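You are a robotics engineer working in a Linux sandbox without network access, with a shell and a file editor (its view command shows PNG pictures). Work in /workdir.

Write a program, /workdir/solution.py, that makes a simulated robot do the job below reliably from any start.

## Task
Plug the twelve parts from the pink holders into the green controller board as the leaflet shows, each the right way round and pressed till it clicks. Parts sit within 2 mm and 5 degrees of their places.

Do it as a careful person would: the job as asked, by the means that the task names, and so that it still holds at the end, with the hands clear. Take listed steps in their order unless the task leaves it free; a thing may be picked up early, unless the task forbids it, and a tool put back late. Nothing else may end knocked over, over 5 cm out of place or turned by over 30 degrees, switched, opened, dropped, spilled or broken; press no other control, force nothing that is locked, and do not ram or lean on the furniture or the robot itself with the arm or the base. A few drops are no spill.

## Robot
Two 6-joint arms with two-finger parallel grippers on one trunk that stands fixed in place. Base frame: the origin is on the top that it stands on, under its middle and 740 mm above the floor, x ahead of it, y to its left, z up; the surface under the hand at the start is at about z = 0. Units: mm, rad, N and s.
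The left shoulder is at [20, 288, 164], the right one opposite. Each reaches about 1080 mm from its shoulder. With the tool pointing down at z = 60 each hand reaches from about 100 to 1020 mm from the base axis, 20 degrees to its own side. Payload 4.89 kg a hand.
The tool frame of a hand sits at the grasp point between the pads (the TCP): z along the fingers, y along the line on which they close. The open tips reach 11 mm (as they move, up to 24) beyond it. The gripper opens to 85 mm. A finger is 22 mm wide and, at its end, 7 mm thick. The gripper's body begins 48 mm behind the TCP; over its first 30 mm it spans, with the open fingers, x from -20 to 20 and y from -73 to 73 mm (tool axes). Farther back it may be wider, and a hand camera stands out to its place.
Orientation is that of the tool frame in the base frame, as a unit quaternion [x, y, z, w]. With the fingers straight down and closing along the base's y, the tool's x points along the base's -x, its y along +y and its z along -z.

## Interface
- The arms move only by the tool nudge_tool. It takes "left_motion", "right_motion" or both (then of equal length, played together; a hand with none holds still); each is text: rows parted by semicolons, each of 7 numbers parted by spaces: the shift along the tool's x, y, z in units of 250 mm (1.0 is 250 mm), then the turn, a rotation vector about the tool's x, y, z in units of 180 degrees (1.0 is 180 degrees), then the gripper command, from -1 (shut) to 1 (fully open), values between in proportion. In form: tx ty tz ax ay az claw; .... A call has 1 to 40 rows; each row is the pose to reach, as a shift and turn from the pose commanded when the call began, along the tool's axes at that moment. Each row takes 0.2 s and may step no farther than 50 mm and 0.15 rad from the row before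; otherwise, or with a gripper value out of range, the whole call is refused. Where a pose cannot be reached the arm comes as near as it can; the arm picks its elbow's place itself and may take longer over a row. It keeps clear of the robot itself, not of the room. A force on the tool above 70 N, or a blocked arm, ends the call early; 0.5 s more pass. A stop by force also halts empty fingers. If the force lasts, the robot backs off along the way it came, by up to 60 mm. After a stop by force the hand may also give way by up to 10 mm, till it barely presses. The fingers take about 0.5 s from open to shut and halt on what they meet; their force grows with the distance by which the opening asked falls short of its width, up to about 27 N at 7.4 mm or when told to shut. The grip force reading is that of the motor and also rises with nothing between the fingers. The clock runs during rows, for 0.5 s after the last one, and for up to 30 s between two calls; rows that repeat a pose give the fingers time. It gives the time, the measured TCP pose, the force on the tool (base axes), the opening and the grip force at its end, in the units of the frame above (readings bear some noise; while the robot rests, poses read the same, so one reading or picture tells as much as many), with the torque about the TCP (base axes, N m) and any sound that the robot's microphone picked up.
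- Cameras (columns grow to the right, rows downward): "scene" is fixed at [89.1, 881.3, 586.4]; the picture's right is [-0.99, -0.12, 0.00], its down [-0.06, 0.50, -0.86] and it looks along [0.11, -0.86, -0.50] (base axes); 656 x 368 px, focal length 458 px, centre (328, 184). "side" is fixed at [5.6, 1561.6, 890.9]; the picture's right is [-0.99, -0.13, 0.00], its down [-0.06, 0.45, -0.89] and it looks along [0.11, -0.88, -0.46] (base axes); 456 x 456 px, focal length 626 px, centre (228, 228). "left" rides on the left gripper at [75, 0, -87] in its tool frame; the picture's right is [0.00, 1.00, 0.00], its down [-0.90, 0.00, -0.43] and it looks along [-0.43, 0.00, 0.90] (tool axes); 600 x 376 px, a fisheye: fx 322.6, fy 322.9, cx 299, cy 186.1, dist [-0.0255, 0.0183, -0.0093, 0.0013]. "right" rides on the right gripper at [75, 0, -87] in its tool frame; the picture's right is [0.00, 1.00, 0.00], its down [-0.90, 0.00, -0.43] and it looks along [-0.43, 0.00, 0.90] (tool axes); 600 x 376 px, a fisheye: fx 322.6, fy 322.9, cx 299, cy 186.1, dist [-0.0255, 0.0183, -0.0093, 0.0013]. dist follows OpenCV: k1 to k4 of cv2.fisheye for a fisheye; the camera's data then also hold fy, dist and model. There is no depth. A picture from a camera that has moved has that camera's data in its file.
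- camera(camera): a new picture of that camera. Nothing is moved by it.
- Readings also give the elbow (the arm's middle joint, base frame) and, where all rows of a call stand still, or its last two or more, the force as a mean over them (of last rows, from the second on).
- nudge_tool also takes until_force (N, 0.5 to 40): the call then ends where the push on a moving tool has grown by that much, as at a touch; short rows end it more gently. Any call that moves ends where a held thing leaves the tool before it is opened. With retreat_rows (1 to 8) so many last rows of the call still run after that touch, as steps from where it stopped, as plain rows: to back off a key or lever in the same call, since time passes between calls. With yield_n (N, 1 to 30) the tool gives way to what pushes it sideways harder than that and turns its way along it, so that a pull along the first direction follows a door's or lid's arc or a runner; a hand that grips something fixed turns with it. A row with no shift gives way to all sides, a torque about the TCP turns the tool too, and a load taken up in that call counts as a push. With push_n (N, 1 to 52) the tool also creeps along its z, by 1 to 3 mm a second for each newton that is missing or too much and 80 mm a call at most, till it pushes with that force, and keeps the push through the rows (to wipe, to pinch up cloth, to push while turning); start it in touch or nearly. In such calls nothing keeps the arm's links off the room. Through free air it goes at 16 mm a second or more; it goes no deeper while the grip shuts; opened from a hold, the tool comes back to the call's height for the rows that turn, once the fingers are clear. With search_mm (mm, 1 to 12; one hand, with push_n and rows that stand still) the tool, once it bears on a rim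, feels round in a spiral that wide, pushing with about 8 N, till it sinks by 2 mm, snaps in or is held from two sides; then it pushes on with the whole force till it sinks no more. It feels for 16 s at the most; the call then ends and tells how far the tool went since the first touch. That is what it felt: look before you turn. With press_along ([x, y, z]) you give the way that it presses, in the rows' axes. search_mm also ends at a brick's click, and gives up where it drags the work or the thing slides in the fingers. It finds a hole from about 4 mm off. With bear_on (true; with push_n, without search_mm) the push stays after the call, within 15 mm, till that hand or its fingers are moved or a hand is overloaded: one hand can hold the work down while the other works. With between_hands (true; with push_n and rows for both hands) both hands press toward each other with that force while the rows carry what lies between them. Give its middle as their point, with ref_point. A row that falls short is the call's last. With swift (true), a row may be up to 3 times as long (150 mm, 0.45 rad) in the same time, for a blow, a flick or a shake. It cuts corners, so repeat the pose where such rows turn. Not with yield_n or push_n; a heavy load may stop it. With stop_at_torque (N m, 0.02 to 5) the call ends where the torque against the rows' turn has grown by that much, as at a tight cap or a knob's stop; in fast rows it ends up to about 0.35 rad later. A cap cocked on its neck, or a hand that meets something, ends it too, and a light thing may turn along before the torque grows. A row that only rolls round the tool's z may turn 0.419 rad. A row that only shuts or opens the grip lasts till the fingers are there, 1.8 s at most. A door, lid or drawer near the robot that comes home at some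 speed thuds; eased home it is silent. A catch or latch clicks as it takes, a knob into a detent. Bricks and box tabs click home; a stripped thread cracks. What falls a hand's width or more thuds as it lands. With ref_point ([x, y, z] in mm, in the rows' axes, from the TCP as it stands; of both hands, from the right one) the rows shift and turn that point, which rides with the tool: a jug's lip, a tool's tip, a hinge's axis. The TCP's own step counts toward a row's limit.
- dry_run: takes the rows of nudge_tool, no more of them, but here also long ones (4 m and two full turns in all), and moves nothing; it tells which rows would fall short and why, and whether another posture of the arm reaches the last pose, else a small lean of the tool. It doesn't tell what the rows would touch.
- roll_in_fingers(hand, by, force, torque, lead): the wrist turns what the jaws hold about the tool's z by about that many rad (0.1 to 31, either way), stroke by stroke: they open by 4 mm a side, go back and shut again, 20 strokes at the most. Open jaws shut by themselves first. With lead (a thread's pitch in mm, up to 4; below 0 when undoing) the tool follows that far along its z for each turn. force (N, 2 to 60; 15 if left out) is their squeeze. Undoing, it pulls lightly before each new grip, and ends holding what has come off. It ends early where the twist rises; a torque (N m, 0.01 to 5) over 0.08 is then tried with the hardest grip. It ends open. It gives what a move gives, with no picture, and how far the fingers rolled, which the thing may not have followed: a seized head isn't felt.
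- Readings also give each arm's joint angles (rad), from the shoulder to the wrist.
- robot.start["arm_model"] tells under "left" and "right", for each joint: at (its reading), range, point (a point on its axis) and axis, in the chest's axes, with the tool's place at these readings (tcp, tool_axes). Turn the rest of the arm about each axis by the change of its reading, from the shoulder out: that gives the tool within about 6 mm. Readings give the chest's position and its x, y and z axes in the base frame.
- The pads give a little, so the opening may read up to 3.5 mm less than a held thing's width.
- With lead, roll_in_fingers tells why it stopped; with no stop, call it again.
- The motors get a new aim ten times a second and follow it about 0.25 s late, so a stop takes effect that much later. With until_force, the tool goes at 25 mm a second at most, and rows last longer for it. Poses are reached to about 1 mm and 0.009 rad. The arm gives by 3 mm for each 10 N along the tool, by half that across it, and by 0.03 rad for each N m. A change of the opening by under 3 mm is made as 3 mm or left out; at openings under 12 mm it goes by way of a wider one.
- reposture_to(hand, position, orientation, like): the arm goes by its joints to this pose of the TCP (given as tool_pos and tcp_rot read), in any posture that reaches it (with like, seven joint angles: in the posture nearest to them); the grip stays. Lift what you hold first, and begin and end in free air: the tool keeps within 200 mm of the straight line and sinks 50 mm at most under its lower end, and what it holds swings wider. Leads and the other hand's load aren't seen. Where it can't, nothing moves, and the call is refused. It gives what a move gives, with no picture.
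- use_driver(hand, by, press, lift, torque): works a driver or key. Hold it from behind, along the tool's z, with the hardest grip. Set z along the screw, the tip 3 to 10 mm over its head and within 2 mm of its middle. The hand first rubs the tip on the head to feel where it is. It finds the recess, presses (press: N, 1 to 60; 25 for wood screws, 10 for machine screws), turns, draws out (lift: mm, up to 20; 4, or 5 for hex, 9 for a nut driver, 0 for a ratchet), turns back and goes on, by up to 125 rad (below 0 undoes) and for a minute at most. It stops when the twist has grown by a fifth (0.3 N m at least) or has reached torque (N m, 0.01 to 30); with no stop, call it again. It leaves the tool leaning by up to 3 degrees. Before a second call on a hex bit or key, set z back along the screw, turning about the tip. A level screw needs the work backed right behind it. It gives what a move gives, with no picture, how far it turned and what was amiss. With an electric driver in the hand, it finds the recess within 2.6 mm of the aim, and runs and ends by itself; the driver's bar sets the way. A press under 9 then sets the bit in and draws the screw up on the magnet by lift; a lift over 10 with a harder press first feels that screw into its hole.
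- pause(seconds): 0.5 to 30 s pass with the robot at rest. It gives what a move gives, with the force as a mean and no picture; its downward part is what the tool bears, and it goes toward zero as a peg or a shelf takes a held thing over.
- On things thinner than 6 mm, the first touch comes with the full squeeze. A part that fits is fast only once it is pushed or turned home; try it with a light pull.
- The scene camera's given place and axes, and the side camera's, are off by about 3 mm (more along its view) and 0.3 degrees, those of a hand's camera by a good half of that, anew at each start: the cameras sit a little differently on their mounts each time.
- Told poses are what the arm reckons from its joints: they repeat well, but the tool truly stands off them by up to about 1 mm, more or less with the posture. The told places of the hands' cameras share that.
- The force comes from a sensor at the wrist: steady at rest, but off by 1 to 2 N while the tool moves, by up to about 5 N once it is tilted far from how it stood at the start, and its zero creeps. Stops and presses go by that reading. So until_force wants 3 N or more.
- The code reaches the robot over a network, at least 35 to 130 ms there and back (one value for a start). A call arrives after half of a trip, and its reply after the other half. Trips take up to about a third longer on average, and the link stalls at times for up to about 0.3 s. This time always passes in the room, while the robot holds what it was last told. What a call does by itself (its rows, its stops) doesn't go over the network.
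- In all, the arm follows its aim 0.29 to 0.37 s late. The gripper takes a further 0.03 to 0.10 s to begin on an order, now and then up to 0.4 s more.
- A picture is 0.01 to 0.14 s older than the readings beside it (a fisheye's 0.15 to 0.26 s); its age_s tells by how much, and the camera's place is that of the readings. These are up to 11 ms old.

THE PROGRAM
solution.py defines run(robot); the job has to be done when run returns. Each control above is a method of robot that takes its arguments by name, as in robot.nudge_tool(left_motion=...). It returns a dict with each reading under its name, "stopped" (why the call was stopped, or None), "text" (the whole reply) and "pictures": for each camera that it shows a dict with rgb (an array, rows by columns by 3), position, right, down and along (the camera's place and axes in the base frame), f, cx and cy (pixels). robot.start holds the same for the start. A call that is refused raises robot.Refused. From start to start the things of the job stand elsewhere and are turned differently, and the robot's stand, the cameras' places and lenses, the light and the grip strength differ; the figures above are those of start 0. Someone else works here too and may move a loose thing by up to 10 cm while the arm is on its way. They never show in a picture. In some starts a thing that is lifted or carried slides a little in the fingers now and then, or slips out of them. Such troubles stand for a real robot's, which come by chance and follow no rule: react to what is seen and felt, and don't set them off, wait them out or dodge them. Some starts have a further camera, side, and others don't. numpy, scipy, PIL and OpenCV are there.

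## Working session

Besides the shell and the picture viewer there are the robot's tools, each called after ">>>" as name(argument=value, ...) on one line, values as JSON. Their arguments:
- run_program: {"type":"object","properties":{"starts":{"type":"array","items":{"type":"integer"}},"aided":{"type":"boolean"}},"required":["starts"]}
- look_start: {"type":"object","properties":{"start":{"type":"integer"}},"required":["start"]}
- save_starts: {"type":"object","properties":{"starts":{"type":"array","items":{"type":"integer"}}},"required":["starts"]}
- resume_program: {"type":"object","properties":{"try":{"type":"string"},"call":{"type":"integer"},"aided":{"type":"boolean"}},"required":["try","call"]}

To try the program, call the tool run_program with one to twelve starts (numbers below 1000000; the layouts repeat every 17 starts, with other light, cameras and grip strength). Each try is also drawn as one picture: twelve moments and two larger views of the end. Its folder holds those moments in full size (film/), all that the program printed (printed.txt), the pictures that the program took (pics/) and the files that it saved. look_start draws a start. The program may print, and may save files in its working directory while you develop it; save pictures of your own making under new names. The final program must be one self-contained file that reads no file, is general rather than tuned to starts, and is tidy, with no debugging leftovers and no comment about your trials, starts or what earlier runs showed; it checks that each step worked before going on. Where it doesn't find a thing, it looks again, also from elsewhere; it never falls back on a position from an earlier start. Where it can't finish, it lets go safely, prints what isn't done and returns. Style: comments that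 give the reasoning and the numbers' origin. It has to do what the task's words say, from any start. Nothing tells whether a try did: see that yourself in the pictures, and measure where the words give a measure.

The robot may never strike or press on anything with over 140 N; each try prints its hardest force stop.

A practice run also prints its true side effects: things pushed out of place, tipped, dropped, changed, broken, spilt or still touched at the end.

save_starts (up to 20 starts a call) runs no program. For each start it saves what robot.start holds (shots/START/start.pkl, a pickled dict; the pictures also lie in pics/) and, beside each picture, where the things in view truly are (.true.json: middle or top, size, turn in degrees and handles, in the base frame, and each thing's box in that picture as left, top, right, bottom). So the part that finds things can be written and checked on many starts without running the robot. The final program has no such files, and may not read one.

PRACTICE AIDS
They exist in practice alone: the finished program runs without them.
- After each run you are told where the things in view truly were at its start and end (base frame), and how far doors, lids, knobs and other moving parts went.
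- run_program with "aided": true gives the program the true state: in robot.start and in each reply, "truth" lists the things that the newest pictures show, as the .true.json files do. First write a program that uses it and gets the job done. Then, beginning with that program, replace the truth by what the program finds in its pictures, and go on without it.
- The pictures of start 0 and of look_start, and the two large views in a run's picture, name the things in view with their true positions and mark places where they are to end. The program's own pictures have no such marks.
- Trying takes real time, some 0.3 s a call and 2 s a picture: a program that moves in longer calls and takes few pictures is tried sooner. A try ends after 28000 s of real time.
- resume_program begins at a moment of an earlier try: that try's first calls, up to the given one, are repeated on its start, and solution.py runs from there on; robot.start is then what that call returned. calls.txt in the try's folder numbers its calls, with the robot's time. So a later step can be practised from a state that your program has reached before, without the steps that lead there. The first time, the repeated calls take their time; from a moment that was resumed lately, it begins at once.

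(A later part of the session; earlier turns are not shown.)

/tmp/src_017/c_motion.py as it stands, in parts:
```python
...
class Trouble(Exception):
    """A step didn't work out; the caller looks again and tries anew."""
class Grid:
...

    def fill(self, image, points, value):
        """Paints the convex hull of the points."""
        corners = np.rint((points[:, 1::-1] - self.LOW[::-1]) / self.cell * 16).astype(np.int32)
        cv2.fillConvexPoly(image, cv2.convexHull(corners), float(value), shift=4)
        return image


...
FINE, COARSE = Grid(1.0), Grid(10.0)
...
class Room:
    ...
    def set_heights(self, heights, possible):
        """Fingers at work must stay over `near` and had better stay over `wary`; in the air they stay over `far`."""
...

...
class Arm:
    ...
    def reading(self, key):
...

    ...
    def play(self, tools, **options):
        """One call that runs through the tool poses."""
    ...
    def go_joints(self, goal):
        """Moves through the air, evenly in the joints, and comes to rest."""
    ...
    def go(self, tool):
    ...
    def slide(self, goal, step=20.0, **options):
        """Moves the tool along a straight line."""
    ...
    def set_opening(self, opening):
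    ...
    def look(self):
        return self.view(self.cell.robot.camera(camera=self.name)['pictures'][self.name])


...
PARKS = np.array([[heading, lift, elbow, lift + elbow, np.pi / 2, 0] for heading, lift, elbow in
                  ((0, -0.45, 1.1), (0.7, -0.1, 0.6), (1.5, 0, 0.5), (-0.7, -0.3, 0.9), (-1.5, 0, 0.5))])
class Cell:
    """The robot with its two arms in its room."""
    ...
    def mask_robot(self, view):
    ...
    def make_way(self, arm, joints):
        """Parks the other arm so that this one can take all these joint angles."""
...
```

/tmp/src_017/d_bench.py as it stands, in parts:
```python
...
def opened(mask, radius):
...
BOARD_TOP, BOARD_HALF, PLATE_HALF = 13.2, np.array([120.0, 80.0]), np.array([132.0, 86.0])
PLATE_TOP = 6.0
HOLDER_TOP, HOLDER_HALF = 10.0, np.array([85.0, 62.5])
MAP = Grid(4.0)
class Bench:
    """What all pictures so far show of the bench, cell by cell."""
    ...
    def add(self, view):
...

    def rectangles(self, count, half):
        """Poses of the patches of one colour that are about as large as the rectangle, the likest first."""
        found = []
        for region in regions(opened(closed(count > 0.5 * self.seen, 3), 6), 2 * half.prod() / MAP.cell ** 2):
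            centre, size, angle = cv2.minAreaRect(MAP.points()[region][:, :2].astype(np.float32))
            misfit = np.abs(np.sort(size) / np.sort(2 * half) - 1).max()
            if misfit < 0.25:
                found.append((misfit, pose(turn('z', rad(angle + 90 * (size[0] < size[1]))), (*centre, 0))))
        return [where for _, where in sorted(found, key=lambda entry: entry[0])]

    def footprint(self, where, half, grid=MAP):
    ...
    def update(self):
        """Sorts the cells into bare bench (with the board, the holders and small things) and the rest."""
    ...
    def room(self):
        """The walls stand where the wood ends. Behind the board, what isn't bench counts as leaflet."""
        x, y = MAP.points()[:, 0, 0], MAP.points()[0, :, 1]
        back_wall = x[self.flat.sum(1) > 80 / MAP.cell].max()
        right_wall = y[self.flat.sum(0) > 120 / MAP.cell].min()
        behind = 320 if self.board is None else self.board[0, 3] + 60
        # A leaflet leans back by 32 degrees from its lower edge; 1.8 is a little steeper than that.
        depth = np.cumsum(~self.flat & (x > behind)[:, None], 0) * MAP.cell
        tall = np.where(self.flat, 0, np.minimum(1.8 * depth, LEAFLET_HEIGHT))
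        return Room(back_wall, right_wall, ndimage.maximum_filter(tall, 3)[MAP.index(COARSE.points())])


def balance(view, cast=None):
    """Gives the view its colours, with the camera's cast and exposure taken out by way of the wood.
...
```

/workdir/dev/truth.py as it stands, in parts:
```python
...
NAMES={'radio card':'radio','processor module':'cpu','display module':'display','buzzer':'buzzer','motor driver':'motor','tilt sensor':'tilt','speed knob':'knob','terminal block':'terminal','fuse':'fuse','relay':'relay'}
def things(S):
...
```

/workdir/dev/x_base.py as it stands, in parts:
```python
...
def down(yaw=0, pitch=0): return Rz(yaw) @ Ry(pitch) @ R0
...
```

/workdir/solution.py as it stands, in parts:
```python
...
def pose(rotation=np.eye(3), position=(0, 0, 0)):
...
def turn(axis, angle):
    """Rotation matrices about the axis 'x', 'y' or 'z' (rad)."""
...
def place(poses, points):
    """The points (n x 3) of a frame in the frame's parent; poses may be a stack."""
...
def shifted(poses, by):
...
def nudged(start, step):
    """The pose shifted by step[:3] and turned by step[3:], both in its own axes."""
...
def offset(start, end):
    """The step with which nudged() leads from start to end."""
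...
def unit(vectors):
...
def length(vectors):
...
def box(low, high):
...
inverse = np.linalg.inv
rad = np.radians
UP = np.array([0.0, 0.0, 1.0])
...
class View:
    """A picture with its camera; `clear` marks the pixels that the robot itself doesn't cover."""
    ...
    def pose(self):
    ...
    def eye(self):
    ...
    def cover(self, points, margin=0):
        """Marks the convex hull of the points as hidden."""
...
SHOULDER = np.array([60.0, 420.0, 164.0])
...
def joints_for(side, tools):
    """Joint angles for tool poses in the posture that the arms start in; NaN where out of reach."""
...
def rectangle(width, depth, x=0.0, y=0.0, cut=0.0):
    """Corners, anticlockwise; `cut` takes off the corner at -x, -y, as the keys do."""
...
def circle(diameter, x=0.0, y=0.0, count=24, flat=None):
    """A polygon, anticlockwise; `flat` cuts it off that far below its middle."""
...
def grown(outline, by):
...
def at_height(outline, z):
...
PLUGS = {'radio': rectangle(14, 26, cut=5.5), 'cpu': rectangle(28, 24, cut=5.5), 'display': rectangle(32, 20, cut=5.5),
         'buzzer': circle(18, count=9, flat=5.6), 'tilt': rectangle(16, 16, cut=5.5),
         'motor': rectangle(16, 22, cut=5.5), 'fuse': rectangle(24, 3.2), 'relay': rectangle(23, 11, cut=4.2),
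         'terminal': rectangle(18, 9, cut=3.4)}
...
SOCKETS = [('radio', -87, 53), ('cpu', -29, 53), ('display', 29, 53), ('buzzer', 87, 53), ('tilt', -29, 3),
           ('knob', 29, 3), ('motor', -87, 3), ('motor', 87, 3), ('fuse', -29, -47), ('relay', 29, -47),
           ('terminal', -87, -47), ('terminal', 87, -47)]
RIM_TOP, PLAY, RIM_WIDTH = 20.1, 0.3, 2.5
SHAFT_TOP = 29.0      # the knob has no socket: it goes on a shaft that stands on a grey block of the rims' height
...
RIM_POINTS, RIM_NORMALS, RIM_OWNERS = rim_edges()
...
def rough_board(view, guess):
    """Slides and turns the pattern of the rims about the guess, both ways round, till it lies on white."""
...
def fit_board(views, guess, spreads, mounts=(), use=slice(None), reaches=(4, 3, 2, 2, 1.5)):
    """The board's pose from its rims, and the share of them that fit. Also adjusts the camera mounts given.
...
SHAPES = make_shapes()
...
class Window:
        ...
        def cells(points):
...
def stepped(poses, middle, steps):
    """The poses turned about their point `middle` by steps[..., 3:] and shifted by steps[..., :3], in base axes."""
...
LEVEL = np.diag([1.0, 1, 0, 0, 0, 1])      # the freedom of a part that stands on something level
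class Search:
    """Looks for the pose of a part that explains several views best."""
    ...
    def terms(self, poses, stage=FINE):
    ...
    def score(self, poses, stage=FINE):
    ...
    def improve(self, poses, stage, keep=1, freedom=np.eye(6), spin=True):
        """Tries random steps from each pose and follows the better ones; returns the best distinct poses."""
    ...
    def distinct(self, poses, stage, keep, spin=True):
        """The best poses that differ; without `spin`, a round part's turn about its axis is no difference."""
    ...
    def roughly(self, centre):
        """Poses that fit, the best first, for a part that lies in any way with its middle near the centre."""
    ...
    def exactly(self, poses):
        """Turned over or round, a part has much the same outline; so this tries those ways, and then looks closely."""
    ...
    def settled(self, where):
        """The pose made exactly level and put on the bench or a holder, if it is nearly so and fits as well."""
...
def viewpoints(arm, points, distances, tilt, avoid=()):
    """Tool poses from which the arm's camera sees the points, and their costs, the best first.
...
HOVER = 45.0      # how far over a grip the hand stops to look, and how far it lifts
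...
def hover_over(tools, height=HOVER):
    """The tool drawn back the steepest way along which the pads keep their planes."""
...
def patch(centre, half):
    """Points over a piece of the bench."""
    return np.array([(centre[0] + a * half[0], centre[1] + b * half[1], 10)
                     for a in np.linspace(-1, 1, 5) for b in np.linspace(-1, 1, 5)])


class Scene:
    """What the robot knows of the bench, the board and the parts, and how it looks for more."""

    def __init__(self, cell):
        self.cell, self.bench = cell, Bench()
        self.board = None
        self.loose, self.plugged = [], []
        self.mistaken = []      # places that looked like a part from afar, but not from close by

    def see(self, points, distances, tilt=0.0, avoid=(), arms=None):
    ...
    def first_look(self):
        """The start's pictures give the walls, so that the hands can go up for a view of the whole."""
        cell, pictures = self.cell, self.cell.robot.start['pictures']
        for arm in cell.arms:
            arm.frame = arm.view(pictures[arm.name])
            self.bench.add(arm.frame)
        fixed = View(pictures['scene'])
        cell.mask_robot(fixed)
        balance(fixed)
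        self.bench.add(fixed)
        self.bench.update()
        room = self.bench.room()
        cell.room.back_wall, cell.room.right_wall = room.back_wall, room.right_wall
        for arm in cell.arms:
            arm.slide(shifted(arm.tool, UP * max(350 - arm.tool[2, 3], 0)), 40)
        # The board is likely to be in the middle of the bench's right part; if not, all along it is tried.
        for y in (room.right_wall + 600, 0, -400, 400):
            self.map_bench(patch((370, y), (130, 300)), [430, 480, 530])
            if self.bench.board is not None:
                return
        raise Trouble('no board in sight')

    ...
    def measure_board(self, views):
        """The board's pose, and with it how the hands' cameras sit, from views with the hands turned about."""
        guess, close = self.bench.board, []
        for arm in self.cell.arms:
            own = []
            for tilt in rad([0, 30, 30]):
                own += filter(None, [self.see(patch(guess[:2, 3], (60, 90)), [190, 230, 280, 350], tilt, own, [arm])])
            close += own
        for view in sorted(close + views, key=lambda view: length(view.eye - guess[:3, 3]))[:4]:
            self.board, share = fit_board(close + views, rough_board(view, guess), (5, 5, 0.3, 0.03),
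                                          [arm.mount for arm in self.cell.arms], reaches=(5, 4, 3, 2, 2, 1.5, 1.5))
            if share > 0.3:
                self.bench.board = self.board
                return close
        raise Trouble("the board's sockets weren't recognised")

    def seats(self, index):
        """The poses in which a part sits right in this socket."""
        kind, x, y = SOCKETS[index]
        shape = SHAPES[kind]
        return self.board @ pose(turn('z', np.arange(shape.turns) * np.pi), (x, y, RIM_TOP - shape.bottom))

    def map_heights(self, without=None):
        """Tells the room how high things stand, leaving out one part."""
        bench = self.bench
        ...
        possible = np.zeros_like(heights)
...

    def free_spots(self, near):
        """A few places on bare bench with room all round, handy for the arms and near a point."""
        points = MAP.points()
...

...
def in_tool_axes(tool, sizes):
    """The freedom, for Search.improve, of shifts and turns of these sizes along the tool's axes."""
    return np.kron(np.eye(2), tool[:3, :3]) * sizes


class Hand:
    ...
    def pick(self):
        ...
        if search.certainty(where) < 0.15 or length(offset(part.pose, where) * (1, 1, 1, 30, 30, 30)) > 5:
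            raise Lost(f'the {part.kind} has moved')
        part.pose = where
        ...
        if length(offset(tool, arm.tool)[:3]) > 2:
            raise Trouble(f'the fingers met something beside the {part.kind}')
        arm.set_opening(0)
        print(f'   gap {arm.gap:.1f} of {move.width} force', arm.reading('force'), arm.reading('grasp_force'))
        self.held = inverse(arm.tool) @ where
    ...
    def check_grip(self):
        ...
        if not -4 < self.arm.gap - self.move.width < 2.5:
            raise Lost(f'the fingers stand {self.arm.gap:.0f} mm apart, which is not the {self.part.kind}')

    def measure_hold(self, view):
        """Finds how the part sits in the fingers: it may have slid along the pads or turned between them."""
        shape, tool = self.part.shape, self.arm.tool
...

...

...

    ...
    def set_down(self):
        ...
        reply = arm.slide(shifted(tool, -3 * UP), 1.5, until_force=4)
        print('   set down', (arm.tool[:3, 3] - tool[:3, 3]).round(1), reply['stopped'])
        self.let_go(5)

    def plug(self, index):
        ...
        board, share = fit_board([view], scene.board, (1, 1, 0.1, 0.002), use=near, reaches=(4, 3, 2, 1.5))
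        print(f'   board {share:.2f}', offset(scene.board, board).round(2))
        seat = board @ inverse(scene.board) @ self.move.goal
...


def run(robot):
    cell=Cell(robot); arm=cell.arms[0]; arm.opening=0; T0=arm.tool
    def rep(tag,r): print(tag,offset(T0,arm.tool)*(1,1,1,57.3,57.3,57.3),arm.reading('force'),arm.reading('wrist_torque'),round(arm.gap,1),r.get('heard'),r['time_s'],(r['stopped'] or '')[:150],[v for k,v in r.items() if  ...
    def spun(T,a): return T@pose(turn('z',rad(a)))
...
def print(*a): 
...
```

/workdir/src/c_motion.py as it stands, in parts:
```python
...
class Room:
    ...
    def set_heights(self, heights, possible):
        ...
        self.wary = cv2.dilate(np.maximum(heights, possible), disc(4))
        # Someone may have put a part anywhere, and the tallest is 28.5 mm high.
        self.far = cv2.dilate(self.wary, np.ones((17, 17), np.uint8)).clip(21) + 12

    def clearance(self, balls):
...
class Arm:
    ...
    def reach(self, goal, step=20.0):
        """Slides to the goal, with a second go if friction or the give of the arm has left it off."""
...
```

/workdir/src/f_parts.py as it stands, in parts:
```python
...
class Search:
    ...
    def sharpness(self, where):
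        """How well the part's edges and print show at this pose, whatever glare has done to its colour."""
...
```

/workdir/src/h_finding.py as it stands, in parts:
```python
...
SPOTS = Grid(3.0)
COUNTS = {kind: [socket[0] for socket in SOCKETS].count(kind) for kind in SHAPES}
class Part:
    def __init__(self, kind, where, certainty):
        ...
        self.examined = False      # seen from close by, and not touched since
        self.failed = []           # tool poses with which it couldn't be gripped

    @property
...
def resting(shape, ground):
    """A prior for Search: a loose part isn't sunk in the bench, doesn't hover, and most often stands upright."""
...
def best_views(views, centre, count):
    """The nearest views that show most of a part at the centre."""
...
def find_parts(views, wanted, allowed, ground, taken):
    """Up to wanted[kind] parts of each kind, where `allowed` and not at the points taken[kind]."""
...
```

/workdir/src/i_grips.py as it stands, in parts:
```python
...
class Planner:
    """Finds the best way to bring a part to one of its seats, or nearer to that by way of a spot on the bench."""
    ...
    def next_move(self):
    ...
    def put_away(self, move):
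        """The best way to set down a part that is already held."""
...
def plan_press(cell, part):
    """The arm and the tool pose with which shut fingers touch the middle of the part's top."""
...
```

```bash
cd /workdir
python - <<'EOF'
import re
p='src/c_motion.py'; s=open(p).read()
s=s.replace('''    def fill(self, image, points, value):''','''    def copied(self, grid, image):
        """An image over another grid, in this one's cells."""
        return image[np.ix_(*(np.rint(np.arange(count) * self.cell / grid.cell).astype(int).clip(max=limit - 1)
                              for count, limit in zip(self.shape, grid.shape)))]

    def fill(self, image, points, value):''')
open(p,'w').write(s)
p='src/d_bench.py'; s=open(p).read()
s=s.replace("ndimage.maximum_filter(tall, 3)[MAP.index(COARSE.points())])","COARSE.copied(MAP, ndimage.maximum_filter(tall, 3)))")
open(p,'w').write(s)
EOF
cat > src/j_scene.py <<'EOF'


# ---------------------------------------------------------------- what is where

class Missing(Trouble):
    """A part is nowhere to be seen."""


def patch(centre, half):
    """Points over a piece of the bench."""
    return np.array([(centre[0] + a * half[0], centre[1] + b * half[1], 10)
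                     for a in np.linspace(-1, 1, 5) for b in np.linspace(-1, 1, 5)])


class Scene:
    """What the robot knows of the bench, the board and the parts, and how it looks for more."""

    def __init__(self, cell):
        self.cell, self.bench = cell, Bench()
        self.board = None
        self.loose, self.plugged = [], {}                  # the plugged ones by socket
        self.mistaken = {kind: [] for kind in SHAPES}      # places where a close look found no such part
        self.last_seen = {}                                # by kind: where a part went missing
        self.busy = []                                     # places that seemed bare, but weren't

    @property
    def parts(self):
        return self.loose + list(self.plugged.values())

    def missing(self, kind):
        return COUNTS[kind] - [part.kind for part in self.parts].count(kind)

    def see(self, points, distances, tilt=0.0, avoid=(), arms=None, side=np.zeros(3)):
        """A list with a view of the points from a hand; it is empty if no hand gets there."""
        options = [(cost, tool, arm) for arm in arms or self.cell.arms
                   for cost, tool in viewpoints(arm, points, distances, tilt, avoid, side)]
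        for _, tool, arm in sorted(options, key=lambda option: option[0])[:4]:
            try:
                self.cell.make_way(arm, joints_for(arm.side, tool)[None])
                if arm.opening < 85:
                    arm.set_opening(85)
                arm.go(tool)
            except Trouble as trouble:  #DEV:            except Trouble:
                print('   see:', trouble)  #DEV
                continue
            return [arm.look()]
        return []

    def first_look(self):
        """The start's pictures give the walls, so that the hands can go up for a view of the whole."""
        cell, pictures = self.cell, self.cell.robot.start['pictures']
        for arm in cell.arms:
            arm.frame = arm.view(pictures[arm.name])
            self.bench.add(arm.frame)
        fixed = View(pictures['scene'])
        cell.mask_robot(fixed)
        balance(fixed)
        self.bench.add(fixed)
        self.bench.update()
        room = self.bench.room()
        cell.room.back_wall, cell.room.right_wall = room.back_wall, room.right_wall
        for arm in cell.arms:
            arm.slide(shifted(arm.tool, UP * max(350 - arm.tool[2, 3], 0)), 40)
        # The board is likely to be in the middle of the bench's right part; if not, all along it is tried.
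        for y in (room.right_wall + 600, 0, -400, 400):
            self.map_bench(patch((370, y), (130, 300)), [430, 480, 530])
            if self.bench.board is not None:
                return
        raise Trouble('no board in sight')

    def map_bench(self, points, distances, tilt=0.0):
        views = self.see(points, distances, tilt)
        for view in views:
            self.bench.add(view)
            if self.board is None:
                # The leaflet's pictures of the board are green too, but smaller and further back.
                boards = [where for where in self.bench.rectangles(self.bench.green, BOARD_HALF) if where[0, 3] < 600]
                self.bench.board = boards[0] if boards else self.bench.board
            self.bench.update()
            self.cell.room = self.bench.room()
            if self.bench.board is not None:
                self.map_heights()
        return views

    def survey(self, rows, columns, distances, tilt=0.0):
        """Views of the bench round the board, row by row to and fro."""
        self.bench.fade()
        half = (rows[0] - rows[1]) / 2, abs(columns[0] - columns[1]) / 2 + 15
        return [view for i, y in enumerate(columns) for x in rows[::(-1) ** i]
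                for view in self.map_bench(patch(self.bench.board[:2, 3] + (x, y), half), distances, tilt)]

    def overview(self):
        return self.survey((90, -140), (340, 113, -113, -340), [320, 370, 430])

    def measure_board(self, views):
        """The board's pose, and with it how the hands' cameras sit, from views with the hands turned about."""
        guess, close = self.bench.board, []
        for arm in self.cell.arms:
            own = []
            for tilt in rad([0, 30, 30]):
                own += self.see(patch(guess[:2, 3], (60, 90)), [190, 230, 280, 350], tilt, own, [arm])
            close += own
        for view in sorted(close + views, key=lambda view: length(view.eye - guess[:3, 3]))[:4]:
            board, share = fit_board(close + views, rough_board(view, guess), (5, 5, 0.3, 0.03),
                                     [arm.mount for arm in self.cell.arms], reaches=(5, 4, 3, 2, 2, 1.5, 1.5))
            print(f'board {share:.2f}', board[:3, 3], len(close), *[arm.mount for arm in self.cell.arms])  #DEV
            if share > 0.3:      # about 0.55 if right, and under 0.2 if the wrong way round
                self.board = self.bench.board = board
                self.map_heights()
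                return close
        raise Trouble("the board's sockets weren't recognised")

    def seats(self, index):
        """The poses in which a part sits right in this socket."""
        kind, x, y = SOCKETS[index]
        shape = SHAPES[kind]
        return self.board @ pose(turn('z', np.arange(shape.turns) * np.pi), (x, y, RIM_TOP - shape.bottom))

    def board_as_seen(self, view, index):
        """The board's pose by the empty sockets round this one. It shares the arm's errors at this view."""
        near = (length(RIM_POINTS[:, :2] - SOCKETS[index][1:]) < 85) & ~np.isin(RIM_OWNERS, list(self.plugged))
        for part in self.plugged.values():
            view.cover(place(part.pose, part.shape.hull), 2)
        board, share = fit_board([view], self.board, (1, 1, 0.1, 0.002), use=near, reaches=(4, 3, 2, 1.5))
        print(f'   board {share:.2f}', offset(self.board, board).round(2))  #DEV
        return board if share > 0.2 else self.board

    def map_heights(self, without=None):
        """Tells the room how high things stand, leaving out one part."""
        bench = self.bench
        heights, possible = np.zeros((2,) + FINE.shape, np.float32)
        prisms = []
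        for holder in bench.holders:      # the walls of its nests stand 6 mm high, anywhere but at its edge
            prisms.append((heights, place(holder, at_height(rectangle(*2 * HOLDER_HALF), HOLDER_TOP))))
            prisms.append((possible, place(holder, at_height(rectangle(*2 * HOLDER_HALF - 20), HOLDER_TOP + 6))))
        if self.board is None:
            prisms.append((heights, place(bench.board, at_height(rectangle(*2 * PLATE_HALF), SHAFT_TOP))))
        else:
            outlines = [(rectangle(*2 * PLATE_HALF), PLATE_TOP), (rectangle(*2 * BOARD_HALF), BOARD_TOP + 1)]
            for kind, x, y in SOCKETS:
                outlines += ([(rectangle(17, 17, x, y), RIM_TOP), (circle(6, x, y), SHAFT_TOP)] if kind == 'knob' else
                             [(grown(PLUGS[kind], PLAY + RIM_WIDTH) + (x, y), RIM_TOP)])
            prisms += [(heights, place(self.board, at_height(*outline))) for outline in outlines]
        for part in self.parts:
            if part is not without:
                prisms += [(heights, place(part.pose, corners)) for corners in part.shape.corners]
                if not part.examined:
                    prisms.append((possible, place(part.pose, part.shape.hull * 1.15)))
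        for image, corners in sorted(prisms, key=lambda prism: prism[1][:, 2].max()):
            FINE.fill(image, corners, corners[:, 2].max())
        heights[~FINE.copied(MAP, bench.flat)] = 60
        self.cell.room.set_heights(heights, possible)

    def free_spots(self, near):
        """A few places on bare bench with room all round, handy for the arms and near a point."""
        points = MAP.points()
        bare = (MAP.copied(FINE, self.cell.room.wary) < 1) & (self.bench.wood > 0.6 * self.bench.seen)
        for point in self.busy:
            bare &= length((points - point)[..., :2]) > 30
        free = ndimage.distance_transform_edt(bare) * MAP.cell
        shoulder = np.min([length(points[..., :2] - SHOULDER[:2] * (1, side)) for side in (1, -1)], 0)
        costs = np.where(free > 32, length(points - near) / 150 + (90 - free).clip(0) / 15 + (340 - shoulder).clip(0) / 40
                         + (150 - points[..., 0]).clip(0) / 40, np.inf)
        spots = []
        while len(spots) < 8 and np.isfinite(costs.min()):
            spots.append(points.reshape(-1, 3)[costs.argmin()].copy())
            costs[length(points - spots[-1]) < 100] = np.inf
        return spots

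    def find(self, views, kinds, on_board):
        """Looks in the views for the parts of these kinds that aren't accounted for, and returns the new ones."""
        allowed = opened(self.bench.flat, 2) & (on_board | ~self.bench.footprint(self.board, BOARD_HALF))
        taken = {kind: [part.middle for part in self.parts] + self.mistaken[kind] for kind in kinds}
        found = find_parts(views, {kind: self.missing(kind) for kind in kinds}, SPOTS.copied(MAP, allowed),
                           self.cell.room.near, taken)
        print('   found', *[f'{part.kind} {part.middle.round()} {part.certainty:.2f}' for part in found], 'in', len(views))  #DEV
        self.loose += found
        self.map_heights()
        return found

    def lose(self, part):
        self.loose.remove(part)
        self.last_seen[part.kind] = part.middle
        self.map_heights()

    def examine(self, part, least=0.2):
        """Measures the part's pose from close by; if it isn't there, it counts as missing."""
        self.map_heights(without=part)
        prior = resting(part.shape, self.cell.room.near)
        self.map_heights()
        views, side, certainty = [], np.zeros(3), 0
        for tilt in rad([0, 40, 45, 45]):
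            around, distances = part.middle + box((-20, -20, -10), (20, 20, 12)), [130, 145, 165, 190, 230]
            # One camera's errors are much the same in all its views, so the same hand goes on looking.
            new = self.see(around, distances, tilt, views, [view.arm for view in views[:1]], side)
            views += new or self.see(around, distances + [300, 380], tilt, views)
            if len(views) < 2:
                continue
            search = Search(part.shape, views, part.middle, prior)
            poses = search.exactly(search.roughly(part.middle))
            where = search.settled(poses[0])
            certainty = search.certainty(where)
            # Another view is taken while a pose that would call for another grip fits nearly as well.
            upright = where[2, 2] > 0.7
            rivals = length(poses[:, :3, 2] - where[:3, 2]) > 0.5
            if upright and part.shape.turns == 1:
                rivals |= length(poses[:, :3, 0] - where[:3, 0]) > 0.5
            scores = search.score(poses)
            lead = scores[0] - scores[rivals].max(initial=0)
            print(f'   examine {part.kind} n{len(views)} {place(where, part.shape.middle[None])[0].round(1)} yaw {np.degrees(np.arctan2(where[1, 0], where[0, 0])):.0f} z {where[2, 2]:.2f} c {certainty:.2f} lead {lead:.2f}', search.terms(where[None])[0])  #DEV
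            if certainty < 0.6 * least:
                break
            part.pose = where
            if certainty > 0.25 and (lead > 0.08 or part.shape.turns > 1) and (upright or len(views) > 2):
                break
            # A part on its side shows which way round it is at its two ends.
            side = (-1) ** len(views) * where[:3, 2] * (1, 1, 0)
        part.examined = certainty > least
        if not part.examined:
            self.mistaken[part.kind].append(part.middle)
            self.lose(part)
        self.map_heights()

    def searches(self, kind):
        """Views of ever more of the bench, each time with the certainty that a close look must then give."""
        if kind in self.last_seen:
            views = []
            for tilt in rad([0, 25, 25]):      # a loose thing is moved by 100 mm at most
                views += self.see(patch(self.last_seen[kind], (115, 115)), [240, 280, 330], tilt, views)
            yield views, 0.2
        yield self.overview(), 0.2
        self.mistaken[kind].clear()
        yield self.survey((190, 20, -150, -300), (550, 330, 110, -110, -330, -550), [220, 260, 320, 400], rad(20)), 0.14

    def seek(self, kind):
        """Looks for the missing parts of a kind till close looks confirm them."""
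        for views, least in self.searches(kind):
            for _ in range(3):
                found = self.find(views, [kind], True)
                for part in found:
                    self.examine(part, least)
                if not self.missing(kind):
                    return
                if not found:
                    break

    def part_for(self, index):
        """The loose part for a socket, as seen from close by."""
        kind, seat = SOCKETS[index][0], self.seats(index)[0, :3, 3]

        def nearest():
            return sorted((part for part in self.loose if part.kind == kind), key=lambda part: length(part.middle - seat))

        for part in nearest():
            if not part.examined:
                self.examine(part)
            if part.examined:
                break
        if self.missing(kind):
            self.seek(kind)
        for part in nearest():
            if part.examined:
                return part
        raise Missing(f'no {kind} to be seen')

    def inspect(self):
        """Looks the board over. A part that doesn't show in its seat counts as loose again."""
        views = []
        for tilt in rad([0, 25, 25]):
            views += self.see(patch(self.board[:2, 3], (60, 90)), [190, 230, 280, 350], tilt, views)
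        for index, part in list(self.plugged.items()):
            showing = best_views(views, part.middle, 3)
            if showing:
                search = Search(part.shape, showing, part.middle)
                where = search.improve(part.pose[None], search.FINE)[0]
                miss = offset(part.pose, where)
                print(f'   inspect {part.kind} n{len(showing)} {search.sharpness(where):.2f}', miss * (1, 1, 1, 57, 57, 57))  #DEV
                if search.sharpness(where) < 0.15 or length(miss[:3]) > 3:
                    part.examined = part.pressed = False
                    self.loose.append(self.plugged.pop(index))
EOF
cat > src/k_handling.py <<'EOF'


# ---------------------------------------------------------------- handling the parts

PUSH = 30.0      # N; the stiffest plugs take 24


def in_tool_axes(tool, sizes):
    """The freedom, for Search.improve, of shifts and turns of these sizes along the tool's axes."""
    return np.kron(np.eye(2), tool[:3, :3]) * sizes


def come_over(arm, tool, hover):
    arm.cell.make_way(arm, joints_for(arm.side, np.array([tool, hover])))
    arm.go(hover)


def push_down(arm, tools, force, **options):
    arm.play(tools, push_n=force, press_along=list(-arm.tool[2, :3]), **options)


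class Hand:
    """One arm's work on one part, from the pick to letting go."""

    def __init__(self, scene, part, index):
        self.scene, self.cell, self.part, self.index = scene, scene.cell, part, index
        self.move = self.planner().next_move()
        self.arm = self.move.arm
        self.source = part.pose
        self.held = None      # the part's pose in the tool frame
        self.low = False      # whether the fingers are down among the things
        move = self.move  #DEV
        print(f'   move {move.arm.name} cost {move.cost:.1f} plugs {move.plugs} width {move.width} play {move.play} lean %.0f tilt %.0f goal tilt %.0f' % tuple(np.degrees(np.arccos(-T[2, 2].clip(-1, 1))) for T in (move.grip, part.pose @ move.grip, move.goal @ move.grip)), move.goal[:3, 3].round())  #DEV

    def planner(self):
        seats = self.scene.seats(self.index)
        self.scene.map_heights(without=self.part)
        return Planner(self.cell, self.part, seats, self.scene.free_spots(seats[0, :3, 3]))

    def work(self):
        """Makes the move; True if the part has clicked home. Whatever happens, the hand ends empty and clear."""
        try:
            self.pick()
            if self.move.plugs:
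                return self.plug()
            self.set_down(self.move.goal)
            return False
        except Trouble as trouble:  #DEV:        except Trouble:
            print('   recover from:', trouble)  #DEV
            self.recover()
            raise

    def last_look(self):
        """The part may have been moved meanwhile, and from here the arm's own errors are those of the grip."""
        part = self.part
        search = Search(part.shape, [self.arm.look()], part.middle)
        where = search.improve(search.improve(part.pose[None], search.CLOSE, 1, LEVEL * 0.7), search.FINE, 1, LEVEL)[0]
        miss = offset(part.pose, where)
        print(f'   hover {search.sharpness(where):.2f} {miss * (1, 1, 1, 57, 57, 57)}')  #DEV
        if search.sharpness(where) > 0.2 and length(miss[:3]) < 6 and length(miss[3:]) < 0.2:
            # One view tells a round part's spin less well than the views before did.
            part.pose = nudged(part.pose, miss * (1, 1, 1, 1, 1, 0.4 if part.shape.is_round else 1))
        elif len(part.failed) < 3:      # after that, close looks have confirmed it often enough
            raise Trouble(f'the {part.kind} has moved')

    def pick(self):
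        arm, part, move = self.arm, self.part, self.move
        tool = part.pose @ move.grip
        part.failed.append(tool)
        self.scene.map_heights()
        arm.set_opening(max(move.width + 2 * move.play, 45))      # wide enough to see between the fingers
        come_over(arm, tool, hover_over(tool))
        part.examined = False
        self.last_look()
        self.source, tool = part.pose, part.pose @ move.grip
        arm.opening, self.low = move.width + 2 * move.play, True
        arm.reach(hover_over(tool, 30))
        reply = arm.slide(tool, until_force=7)
        print('   down', offset(tool, arm.tool).round(2), reply['stopped'])  #DEV
        if length(offset(tool, arm.tool)[:3]) > 2:
            raise Trouble(f'the fingers met something beside the {part.kind}')
        arm.set_opening(0)
        print(f'   gap {arm.gap:.1f} of {move.width} force', arm.reading('force'), arm.reading('grasp_force'))  #DEV
        self.check_grip()
        # The pads have centred and squared it.
        self.held = inverse(arm.tool) @ part.pose
        self.held[1, 3], self.held[:3, :3] = inverse(move.grip)[1, 3], move.grip[:3, :3].T
        arm.load = place(self.held, part.shape.hull)
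        self.scene.map_heights(without=part)
        self.lift()
        self.check_grip()
        part.failed.clear()

    def check_grip(self):
        # The pads give, so the opening may read up to 3.5 mm less than the width.
        if not -3.5 < self.arm.gap - self.move.width < 2:
            raise Trouble(f'the fingers stand {self.arm.gap:.0f} mm apart, which is not the {self.part.kind}')

    def lift(self):
        self.arm.reach(shifted(self.arm.tool, HOVER * UP), 10)
        self.low = False

    def measure_hold(self, view):
        """Finds how the part sits in the fingers: it may have slid along the pads or turned between them."""
        shape, tool = self.part.shape, self.arm.tool
        expected = tool @ self.held
        middle = place(expected, shape.middle[None])[0]

        def prior(poses):
            miss = offset(expected, poses)
            return -0.025 * np.log1p(np.c_[length(miss[:, :3]) / 2, length(miss[:, 3:]) / 0.08] ** 2).sum(1)

        # One view doesn't tell distance, so the depth in the fingers is left as it was gripped.
        search, freedom = Search(shape, [view], middle, prior), in_tool_axes(tool, (1, 0.6, 0, 0, 1, 0))
        steps = [(x, 0, 0, 0, angle, 0) for x in range(-6, 9) for angle in rad(range(-24, 25, 6))]
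        poses = stepped(expected, shape.middle, steps @ in_tool_axes(tool, 1).T)
        poses = search.improve(np.r_[expected[None], search.distinct(poses, search.CLOSE, 6)], search.CLOSE, 3, freedom)
        where = search.improve(poses, search.FINE, 1, freedom)[0]
        # It is gripped to within 1.3 mm. What seems to be off by more, and the way that falling would look, has slid down.
        shift, sight = place(where, shape.middle[None])[0] - middle, unit(middle - view.eye)
        falling = sight * sight[2] - UP
        slid = shift @ unit(falling) > 1.3 and length(falling) > 0.3
        if slid:
            where = shifted(where, -sight * (shift @ sight + sight[2] * (shift @ falling) / (falling @ falling)))
            where = search.improve(where[None], search.FINE, 1, freedom)[0]
        print(f'   held {search.sharpness(where):.2f} slid {slid}', (place(where, shape.middle[None])[0] - middle) @ tool[:3, :3], np.degrees(Rotation.from_matrix(where[:3, :3] @ expected[:3, :3].T).as_rotvec() @ tool[:3, :3]).round(1))  #DEV
        if search.sharpness(where) > 0.15:
            self.held = inverse(tool) @ where
            self.arm.load = place(self.held, shape.hull)

    def carry(self, goal):
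        """Brings the part to 20 mm over the goal, and returns a view from there."""
        arm, tool = self.arm, goal @ inverse(self.held)
        come_over(arm, tool, shifted(tool, HOVER * UP))
        self.low = True
        arm.slide(shifted(tool, 20 * UP), until_force=7)
        if arm.gap < self.move.width - 3.5:
            self.check_grip()
        if arm.tool[2, 3] > tool[2, 3] + 23:
            self.scene.busy.append(goal[:3, 3])
            raise Trouble(f'something is in the way of the {self.part.kind}')
        view = arm.look()
        self.measure_hold(view)
        view.cover(place(arm.tool @ self.held, self.part.shape.hull), 3)
        return view

    def let_go(self, play):
        arm = self.arm
        if self.held is not None:
            self.part.pose = arm.tool @ self.held
        self.held, arm.load = None, np.zeros((0, 3))
        arm.set_opening(min(max(arm.gap, self.move.width) + 2 * play, 85))
        if self.low:
            arm.reach(hover_over(arm.tool), 10)
            self.low = False

    def set_down(self, goal, wherever=False):
        self.carry(goal)
        arm, tool = self.arm, goal @ inverse(self.held)
        if not arm.slide(shifted(tool, 5 * UP), until_force=5)['stopped']:
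            arm.slide(shifted(tool, -8 * UP), 1.5, until_force=4)
        print('   set down', (arm.tool[:3, 3] - tool[:3, 3]).round(1), arm.reading('force'))  #DEV
        if arm.gap < self.move.width - 3.5:
            self.check_grip()
        if arm.tool[2, 3] > tool[2, 3] + 8 and not wherever:      # the thinnest part is 9 mm thick
            self.scene.busy.append(goal[:3, 3])
            raise Trouble(f'something lies where the {self.part.kind} was to go')
        self.let_go(5)

    def plug(self):
        arm, scene, part = self.arm, self.scene, self.part
        board = scene.board_as_seen(self.carry(self.move.goal), self.index)
        seat = board @ inverse(scene.board) @ self.move.goal
        tool = seat @ inverse(self.held)
        entry = SHAFT_TOP - RIM_TOP if part.kind == 'knob' else part.shape.bottom
        arm.reach(shifted(tool, (entry + 2.5) * UP))
        self.check_grip()
        print('   aim', (arm.tool[:3, 3] - tool[:3, 3]).round(2))  #DEV
        clicks = self.cell.clicks

        def stands_proud():      # a plug that doesn't fit stops 5 mm short or more
            print('   push', (arm.tool[:3, 3] - tool[:3, 3]).round(2), arm.reading('force'), self.cell.readings.get('heard'), [v for k, v in self.cell.readings.items() if 'first touch' in k], (self.cell.readings['stopped'] or '')[30:90])  #DEV
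            return self.cell.clicks == clicks and arm.tool[2, 3] > tool[2, 3] + 2.5

        push_down(arm, [arm.tool] * 5, PUSH, search_mm=3)
        if part.shape.is_round and stands_proud():
            # The pads don't square a round part, so its key may be a few degrees off: it is twisted to and fro.
            angles = rad([0, 4, -4, 8, -8, 12, -12])
            for start, end in zip(angles, angles[1:]):
                twists = np.outer(np.r_[np.linspace(0, end - start, 8), [end - start] * 3], (0, 0, 0, 0, 0, 1))
                push_down(arm, stepped(arm.tool, place(self.held, part.shape.middle[None])[0], twists), PUSH / 2)
                if not stands_proud():
                    break
            if self.cell.clicks == clicks:
                push_down(arm, [arm.tool] * 8, PUSH)
        if stands_proud():
            raise Trouble(f"the {part.kind} doesn't go in")
        self.let_go(3.5)
        if self.cell.clicks > clicks:
            part.pose = self.move.goal
        return self.cell.clicks > clicks

    def recover(self):
        """Puts down what is still held, at last where it came from, and clears the fingers."""
        arm, part = self.arm, self.part
        for tries_left in range(4, -1, -1):
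            if self.held is None or arm.gap < 1.5:
                break
            try:
                if self.low:
                    self.lift()
                self.set_down(self.planner().put_away(self.move).goal if tries_left > 1 else self.source, tries_left < 2)
            except Trouble as trouble:  #DEV:            except Trouble:
                print('   recover again:', trouble)  #DEV
                continue
        slipped = self.held is not None
        if slipped and arm.gap > 1.5:      # it can't be taken anywhere, so it goes straight down till it rests
            arm.slide(shifted(arm.tool, -UP * arm.tool[2, 3]), until_force=5)
            self.low = True
        try:
            self.let_go(self.move.play)
        finally:
            if slipped:
                self.scene.lose(part)


def press_home(scene, part, seat):
    """Presses with shut fingers on a part that stands in its socket; True if it is then home."""
    cell, standing = scene.cell, part.pose
    part.pose, part.pressed, part.examined = seat, True, False
    scene.map_heights(without=part)
    arm, tool = plan_press(cell, part)
    scene.map_heights()
    arm.set_opening(0)
    come_over(arm, tool, shifted(tool, HOVER * UP))
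    clicks = cell.clicks
    try:
        arm.reach(shifted(tool, 12 * UP))
        push_down(arm, [arm.tool] * 14, PUSH + 5)
        print('   press', (arm.tool[:3, 3] - tool[:3, 3]).round(2), arm.reading('force'), cell.readings.get('heard'))  #DEV
        # One that doesn't click now has clicked before, if it is as low as its seat.
        return cell.clicks > clicks or arm.tool[2, 3] < tool[2, 3] + 1.5
    finally:
        arm.reach(shifted(tool, HOVER * UP))
EOF
cat > src/z_run.py <<'EOF'


# ---------------------------------------------------------------- the job

def work_on(scene, index):
    """One pick or one press towards filling the socket."""
    part = scene.part_for(index)
    misses = offset(scene.seats(index), part.pose)
    standing_in = (length(misses[:, :2]) < 2.5) & (misses[:, 2] < 7) & (length(misses[:, 3:]) < rad(7))
    if standing_in.any() and not part.pressed:
        home = press_home(scene, part, scene.seats(index)[standing_in.argmax()])
    elif len(part.failed) > 5:      # what looks like the part but can't be gripped may be something else
        scene.mistaken[part.kind].append(part.middle)
        scene.lose(part)
        return
    else:
        part.pressed = False
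        home = Hand(scene, part, index).work()
    if home:
        scene.loose.remove(part)
        scene.plugged[index], part.examined = part, True


def fill_socket(scene, index, reasons):
    print(SOCKETS[index], scene.cell.readings['time_s'])  #DEV
    effort = 0
    for arm in scene.cell.arms:
        arm.blocked.clear()
    # Turning a part over takes up to four picks; the rest is for slips and misses.
    while index not in scene.plugged and effort < 16:
        effort += 1
        try:
            work_on(scene, index)
        except Trouble as trouble:
            print('TROUBLE', trouble)  #DEV
            reasons[index] = trouble
            effort += 6 * isinstance(trouble, Missing)
        scene.map_heights()


def run(robot):
    scene, reasons = Scene(Cell(robot)), {}
    try:
        scene.first_look()
        views = scene.overview()
        views += scene.measure_board(views)
    except Trouble as trouble:
        print(f'Nothing is plugged in: {trouble}.')
        return
    scene.find(views, list(SHAPES), False)
    views.clear()
    for _ in range(3):
        for index in range(len(SOCKETS)):
            if index not in scene.plugged:
                fill_socket(scene, index, reasons)
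        scene.inspect()
        if len(scene.plugged) == len(SOCKETS):
            break
    for arm in sorted(scene.cell.arms, key=lambda arm: arm.tool[2, 3]):
        try:
            arm.go_joints(PARKS[0])
        except Trouble:
            continue      # it stays where it last looked from, which is clear of the board too
    for index, (kind, _, _) in enumerate(SOCKETS):
        if index not in scene.plugged:
            print(f"Not done: part {index + 1} of 12, the {kind} ({reasons.get(index, 'it is not seen in its seat')}).")
EOF
cat > dev/build.py <<'EOF'
import glob, sys, re
# usage: build.py [extra dev file ...]  -> solution.py ; without extras the #DEV lines are stripped
text=''.join(open(f).read() for f in sorted(glob.glob('/workdir/src/[a-z]_*.py')))
if not sys.argv[1:]:
    out=[]
    for line in text.split('\n'):
        if '#DEV:' in line: out.append(line.split('#DEV:')[1])
        elif not line.endswith('#DEV'): out.append(line)
    text='\n'.join(out)
open('/workdir/solution.py','w').write(text+''.join(open(f).read() for f in sys.argv[1:]))
EOF
python - <<'EOF'
p='/workdir/src/d_bench.py'; s=open(p).read()
s=s.replace('''    def rectangles(self, count, half):''','''    def fade(self):
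        """Lets the coming views outweigh those so far, since things may have been moved."""
        for count in (self.seen, self.wood, self.pink, self.green):
            count *= 0.03 if self.holders else 1

    def rectangles(self, count, half):''')
open(p,'w').write(s)
p='/workdir/src/h_finding.py'; s=open(p).read()
s=s.replace('''        self.failed = []           # tool poses with which it couldn't be gripped
''','''        self.pressed = False       # pressed in its socket in vain
        self.failed = []           # tool poses with which it couldn't be gripped
''')
open(p,'w').write(s)
EOF
python dev/build.py; python -m pyflakes solution.py 2>&1 | head; python -c "
import time,resource;t=time.time();exec(open('/workdir/solution.py').read());print(time.time()-t, resource.getrusage(0).ru_maxrss//1024)"
```

```text
python3.13: No module named pyflakes
3.153067111968994 166
```

```bash
cd /workdir
python - <<'EOF'
p='/workdir/src/d_bench.py'; s=open(p).read()
s=s.replace("count *= 0.03 if self.holders else 1","count *= 0.03")
open(p,'w').write(s)
p='/workdir/src/j_scene.py'; s=open(p).read()
s=s.replace('''        self.bench.fade()
        half =''','''        half =''')
s=s.replace('''        yield self.overview(), 0.2
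''','''        self.bench.fade()
        yield self.overview(), 0.2
''')
open(p,'w').write(s)
p='/workdir/src/c_motion.py'; s=open(p).read()
s=s.replace('''        # Someone may have put a part anywhere, and the tallest is 28.5 mm high.
        self.far = cv2.dilate(self.wary, np.ones((17, 17), np.uint8)).clip(21) + 12
''','''        # Someone may have put a part anywhere: the tallest is 28.5 mm high, and stands 10 mm higher in a holder.
        self.far = cv2.dilate(np.maximum(self.wary + 12, possible.clip(max=10) + 33), np.ones((17, 17), np.uint8))
''')
open(p,'w').write(s)
EOF
cat > dev/lint.py <<'EOF'
import ast, builtins, symtable, re, collections
src=open('/workdir/solution.py').read(); top=symtable.symtable(src,'s','exec')
defined={s.get_name() for s in top.get_symbols() if s.is_assigned() or s.is_imported() or s.is_namespace()}|set(dir(builtins))
def walk(t):
    for s in t.get_symbols():
        if s.is_referenced() and s.is_global() and s.get_name() not in defined: print('undefined',s.get_name(),t.get_name())
        if t.get_type()=='function' and s.is_local() and not s.is_referenced() and s.get_name() not in('_','self') and not any(s.get_name() in [x.get_name() for x in c.get_symbols()] for c in t.get_children()): print('unused local',s.get_name(),t.get_name())
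    for c in t.get_children(): walk(c)
walk(top)
words=collections.Counter(re.findall(r'\w+',src))
for n in ast.walk(ast.parse(src)):
    if isinstance(n,(ast.FunctionDef,ast.ClassDef)) and words[n.name]==1: print('unused def',n.name)
    if isinstance(n,ast.Attribute) and isinstance(n.ctx,ast.Store) and words[n.attr]==1: print('unused attr',n.attr)
for s in top.get_symbols():
    if words[s.get_name()]==1 and s.is_assigned(): print('unused global',s.get_name())
for i,l in enumerate(src.split('\n')):
    if len(l)>124: print('long',i+1,len(l))
EOF
python dev/build.py; python dev/lint.py
cd dev; python truth.py; python - <<'EOF'
from truth import *
for t in things(14):
    if t.get('tilt') or t['name'] not in NAMES: print(t)
EOF
```

```text
unused local outlines finger_blocks
unused local sign finger_blocks
unused local outline finger_blocks
unused local tip hand_points
unused local half hand_points
unused local .0 genexpr
unused local .0 genexpr
unused local .0 genexpr
unused local .0 genexpr
unused local .0 genexpr
unused local stops go_joints
unused local .0 genexpr
unused local joints room_at_parks
unused local least regions
unused local labels regions
unused local count add
unused local count fade
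unused local reach match
unused local board match
unused local moved distances
unused local .0 genexpr
unused local .0 genexpr
unused local paint sampled
unused local normal sampled
unused local before sampled
unused local points inside
unused local depth pads
unused local .0 genexpr
unused local .0 genexpr
unused local poses lambda
unused local centre __init__
unused local poses terms
unused local stage terms
unused local window terms
unused local around best_views
unused local .0 genexpr
unused local .0 genexpr
unused local distinct picks
unused local back picks
unused local grips lambda
unused local centre patch
unused local half patch
unused local points see
unused local distances see
unused local tilt see
unused local avoid see
unused local side see
unused local distances survey
unused local tilt survey
unused local half survey
unused local .0 genexpr
unused local reply pick
unused local standing press_home
long 1446 127
0 10 display(209,-319) r180 t0 z10; buzzer(215,-405) r156 t0 z0; motor(269,373) r214 t90 z0; terminal(145,23) r406 t0 z0; relay(130,-201) r230 t0 z10
     [('controller', [525.0, 47.0], -96.0), ('module hol', [245.0, 260.0], -90.0)]
1 12 radio(260,50) r421 t12 z-1; display(261,-235) r273 t18 z-1; buzzer(145,-76) r354 t91 z-4; motor(365,65) r468 t63 z-3; tilt(111,-45) r378 t0 z0; terminal(145,217) r220 t0 z0; fuse(181,311) r163 t0 z0; relay(201,-394) r143 t0 z0
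     [('controller', [543.0, -160.0], -96.0), ('module hol', [295.0, 160.0], -90.0)]
2 12 radio(328,-335) r281 t90 z0; cpu(105,-196) r228 t0 z0; buzzer(97,-783) r365 t91 z-4; motor(177,-282) r181 t0 z0; tilt(57,-272) r148 t0 z0; knob(190,-615) r234 t0 z0; terminal(173,-495) r136 t0 z0; relay(250,-713) r349 t0 z10; terminal(339,-635) r352 t90 z0
     [('module hol', [295.0, -740.0], -90.0)]
3 12 radio(162,241) r206 t0 z0; buzzer(304,-332) r259 t0 z10; knob(115,-89) r336 t0 z0; terminal(273,-236) r281 t90 z0
     [('controller', [581.0, -5.0], -100.0), ('module hol', [295.0, 160.0], -90.0), ('module hol', [278.0, -351.0], -93.0)]
4 12 tilt(259,290) r238 t0 z0; knob(75,-128) r292 t0 z0; motor(237,-463) r182 t0 z0; fuse(340,272) r317 t90 z0; terminal(174,-365) r127 t0 z0
     [('controller', [571.0, -189.0], -99.0)]
5 11 radio(259,400) r200 t90 z0; buzzer(400,-198) r406 t91 z-4; motor(383,-274) r354 t90 z0; terminal(182,312) r163 t0 z10; fuse(300,348) r251 t0 z10
     [('controller', [584.0, 32.0], -97.0), ('module hol', [291.0, -233.0], -92.0)]
6 12 radio(223,89) r369 t0 z10; display(138,-561) r161 t0 z0; buzzer(261,-562) r246 t0 z0; motor(118,210) r218 t0 z0; relay(133,-202) r230 t0 z0; terminal(86,-287) r136 t0 z0
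     [('controller', [576.0, -150.0], -90.0), ('module hol', [282.0, 68.0], -88.0), ('module hol', [295.0, -440.0], -90.0)]
7 12 radio(240,298) r217 t0 z0; display(349,-241) r340 t63 z-3; buzzer(197,-240) r226 t91 z-4; motor(152,216) r224 t0 z0; terminal(171,291) r170 t0 z0; relay(397,-425) r337 t90 z0
     [('controller', [581.0, -22.0], -87.0), ('module hol', [295.0, -340.0], -90.0)]
8 12 radio(289,99) r394 t14 z-1; cpu(168,342) r133 t0 z0; buzzer(144,-120) r312 t91 z-4; motor(47,114) r306 t0 z0; tilt(57,210) r210 t0 z0; motor(243,-231) r263 t0 z10; fuse(134,-38) r389 t0 z0; terminal(321,-203) r339 t90 z0
     [('controller', [516.0, -85.0], -88.0), ('module hol', [245.0, -290.0], -90.0), ('module hol', [245.0, 210.0], -90.0)]
9 12 radio(301,103) r398 t52 z-4; display(266,-457) r209 t0 z0; motor(131,18) r408 t0 z0; fuse(63,195) r225 t0 z0; relay(71,-302) r119 t0 z0; terminal(115,-71) r353 t0 z0
     [('controller', [523.0, -6.0], -100.0), ('module hol', [245.0, -290.0], -90.0)]
10 12 radio(368,169) r397 t90 z0; cpu(98,96) r326 t0 z0; motor(230,183) r292 t0 z10; knob(145,-264) r178 t0 z0; motor(200,-276) r201 t0 z0; terminal(195,41) r402 t90 z0
     [('controller', [532.0, 118.0], -96.0), ('module hol', [295.0, -240.0], -90.0), ('module hol', [288.0, 264.0], -95.0)]
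11 12 radio(189,292) r182 t0 z10; cpu(220,207) r266 t11 z-1; buzzer(274,-334) r231 t0 z0; tilt(80,263) r158 t0 z0; knob(130,-285) r152 t0 z0; relay(215,-318) r186 t0 z0; terminal(152,27) r404 t90 z0
     [('controller', [540.0, 15.0], -82.0), ('module hol', [245.0, -190.0], -90.0)]
12 12 radio(143,290) r154 t0 z0; buzzer(194,-2) r439 t91 z-2; tilt(171,374) r120 t0 z0; knob(285,-201) r314 t0 z10; fuse(201,92) r357 t90 z0; relay(275,-282) r255 t0 z10; terminal(146,-264) r178 t0 z0
     [('controller', [586.0, 83.0], -85.0)]
13 12 display(247,-351) r199 t0 z10; buzzer(264,-437) r205 t0 z0; motor(248,352) r200 t0 z0; knob(90,-229) r193 t0 z0; terminal(71,129) r291 t0 z0
     [('controller', [538.0, 31.0], -100.0)]
14 12 cpu(74,231) r190 t0 z0; buzzer(195,-284) r192 t180 z0; motor(335,-233) r333 t63 z-3; knob(241,-374) r187 t0 z10; motor(231,-484) r183 t0 z0; terminal(436,-17) r551 t180 z0
     [('controller', [570.0, -167.0], -89.0), ('module hol', [295.0, -340.0], -90.0), ('module hol', [295.0, 160.0], -90.0)]
15 12 radio(255,390) r197 t0 z0; cpu(118,67) r358 t0 z0; buzzer(349,-270) r326 t0 z10; relay(445,-243) r424 t90 z0; terminal(173,-245) r208 t0 z0
     [('controller', [588.0, 87.0], -86.0), ('module hol', [295.0, 260.0], -90.0), ('module hol', [343.0, -230.0], -96.0)]
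16 12 cpu(319,106) r407 t28 z-2; buzzer(439,-277) r405 t91 z-4; motor(169,307) r157 t0 z0; knob(427,-121) r473 t90 z-4; motor(279,-352) r229 t0 z10; terminal(250,131) r346 t0 z10; fuse(265,345) r218 t0 z0; terminal(140,-190) r244 t0 z0
     [('controller', [563.0, -5.0], -94.0), ('module hol', [285.0, -331.0], -86.0)]
{'name': 'buzzer', 'centre': [195.0, -284.0, 10.0], 'size': [24.0, 24.0, 20.0], 'yaw': -117.0, 'tilt': 180, 'foot_top_z': [0.0, 21.0]}
{'name': 'motor driver', 'centre': [335.0, -233.0, 15.0], 'size': [22.0, 28.0, 24.0], 'yaw': 146.0, 'tilt': 63, 'foot_top_z': [-3.0, 33.0], 'box': [304, 268, 316, 283]}
{'name': 'terminal block', 'centre': [436.0, -17.0, 11.0], 'size': [24.0, 15.0, 22.0], 'yaw': 174.0, 'tilt': 180, 'foot_top_z': [0.0, 22.0], 'box': [249, 179, 261, 192]}
{'name': 'controller leaflet', 'centre': [570.0, -167.0, 133.0], 'size': [420.0, 193.0, 265.0], 'yaw': -89.0, 'tilt': 0, 'foot_top_z': [0.0, 265.0], 'box': [244, 46, 456, 265]}
{'name': 'module holder', 'centre': [295.0, -340.0, 8.0], 'size': [170.0, 125.0, 16.0], 'yaw': -90.0, 'tilt': 0, 'foot_top_z': [0.0, 16.0], 'box': [291, 275, 393, 373]}
{'name': 'module holder', 'centre': [295.0, 160.0, 8.0], 'size': [170.0, 125.0, 16.0], 'yaw': -90.0, 'tilt': 0, 'foot_top_z': [0.0, 16.0], 'box': [109, 148, 202, 231]}
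```

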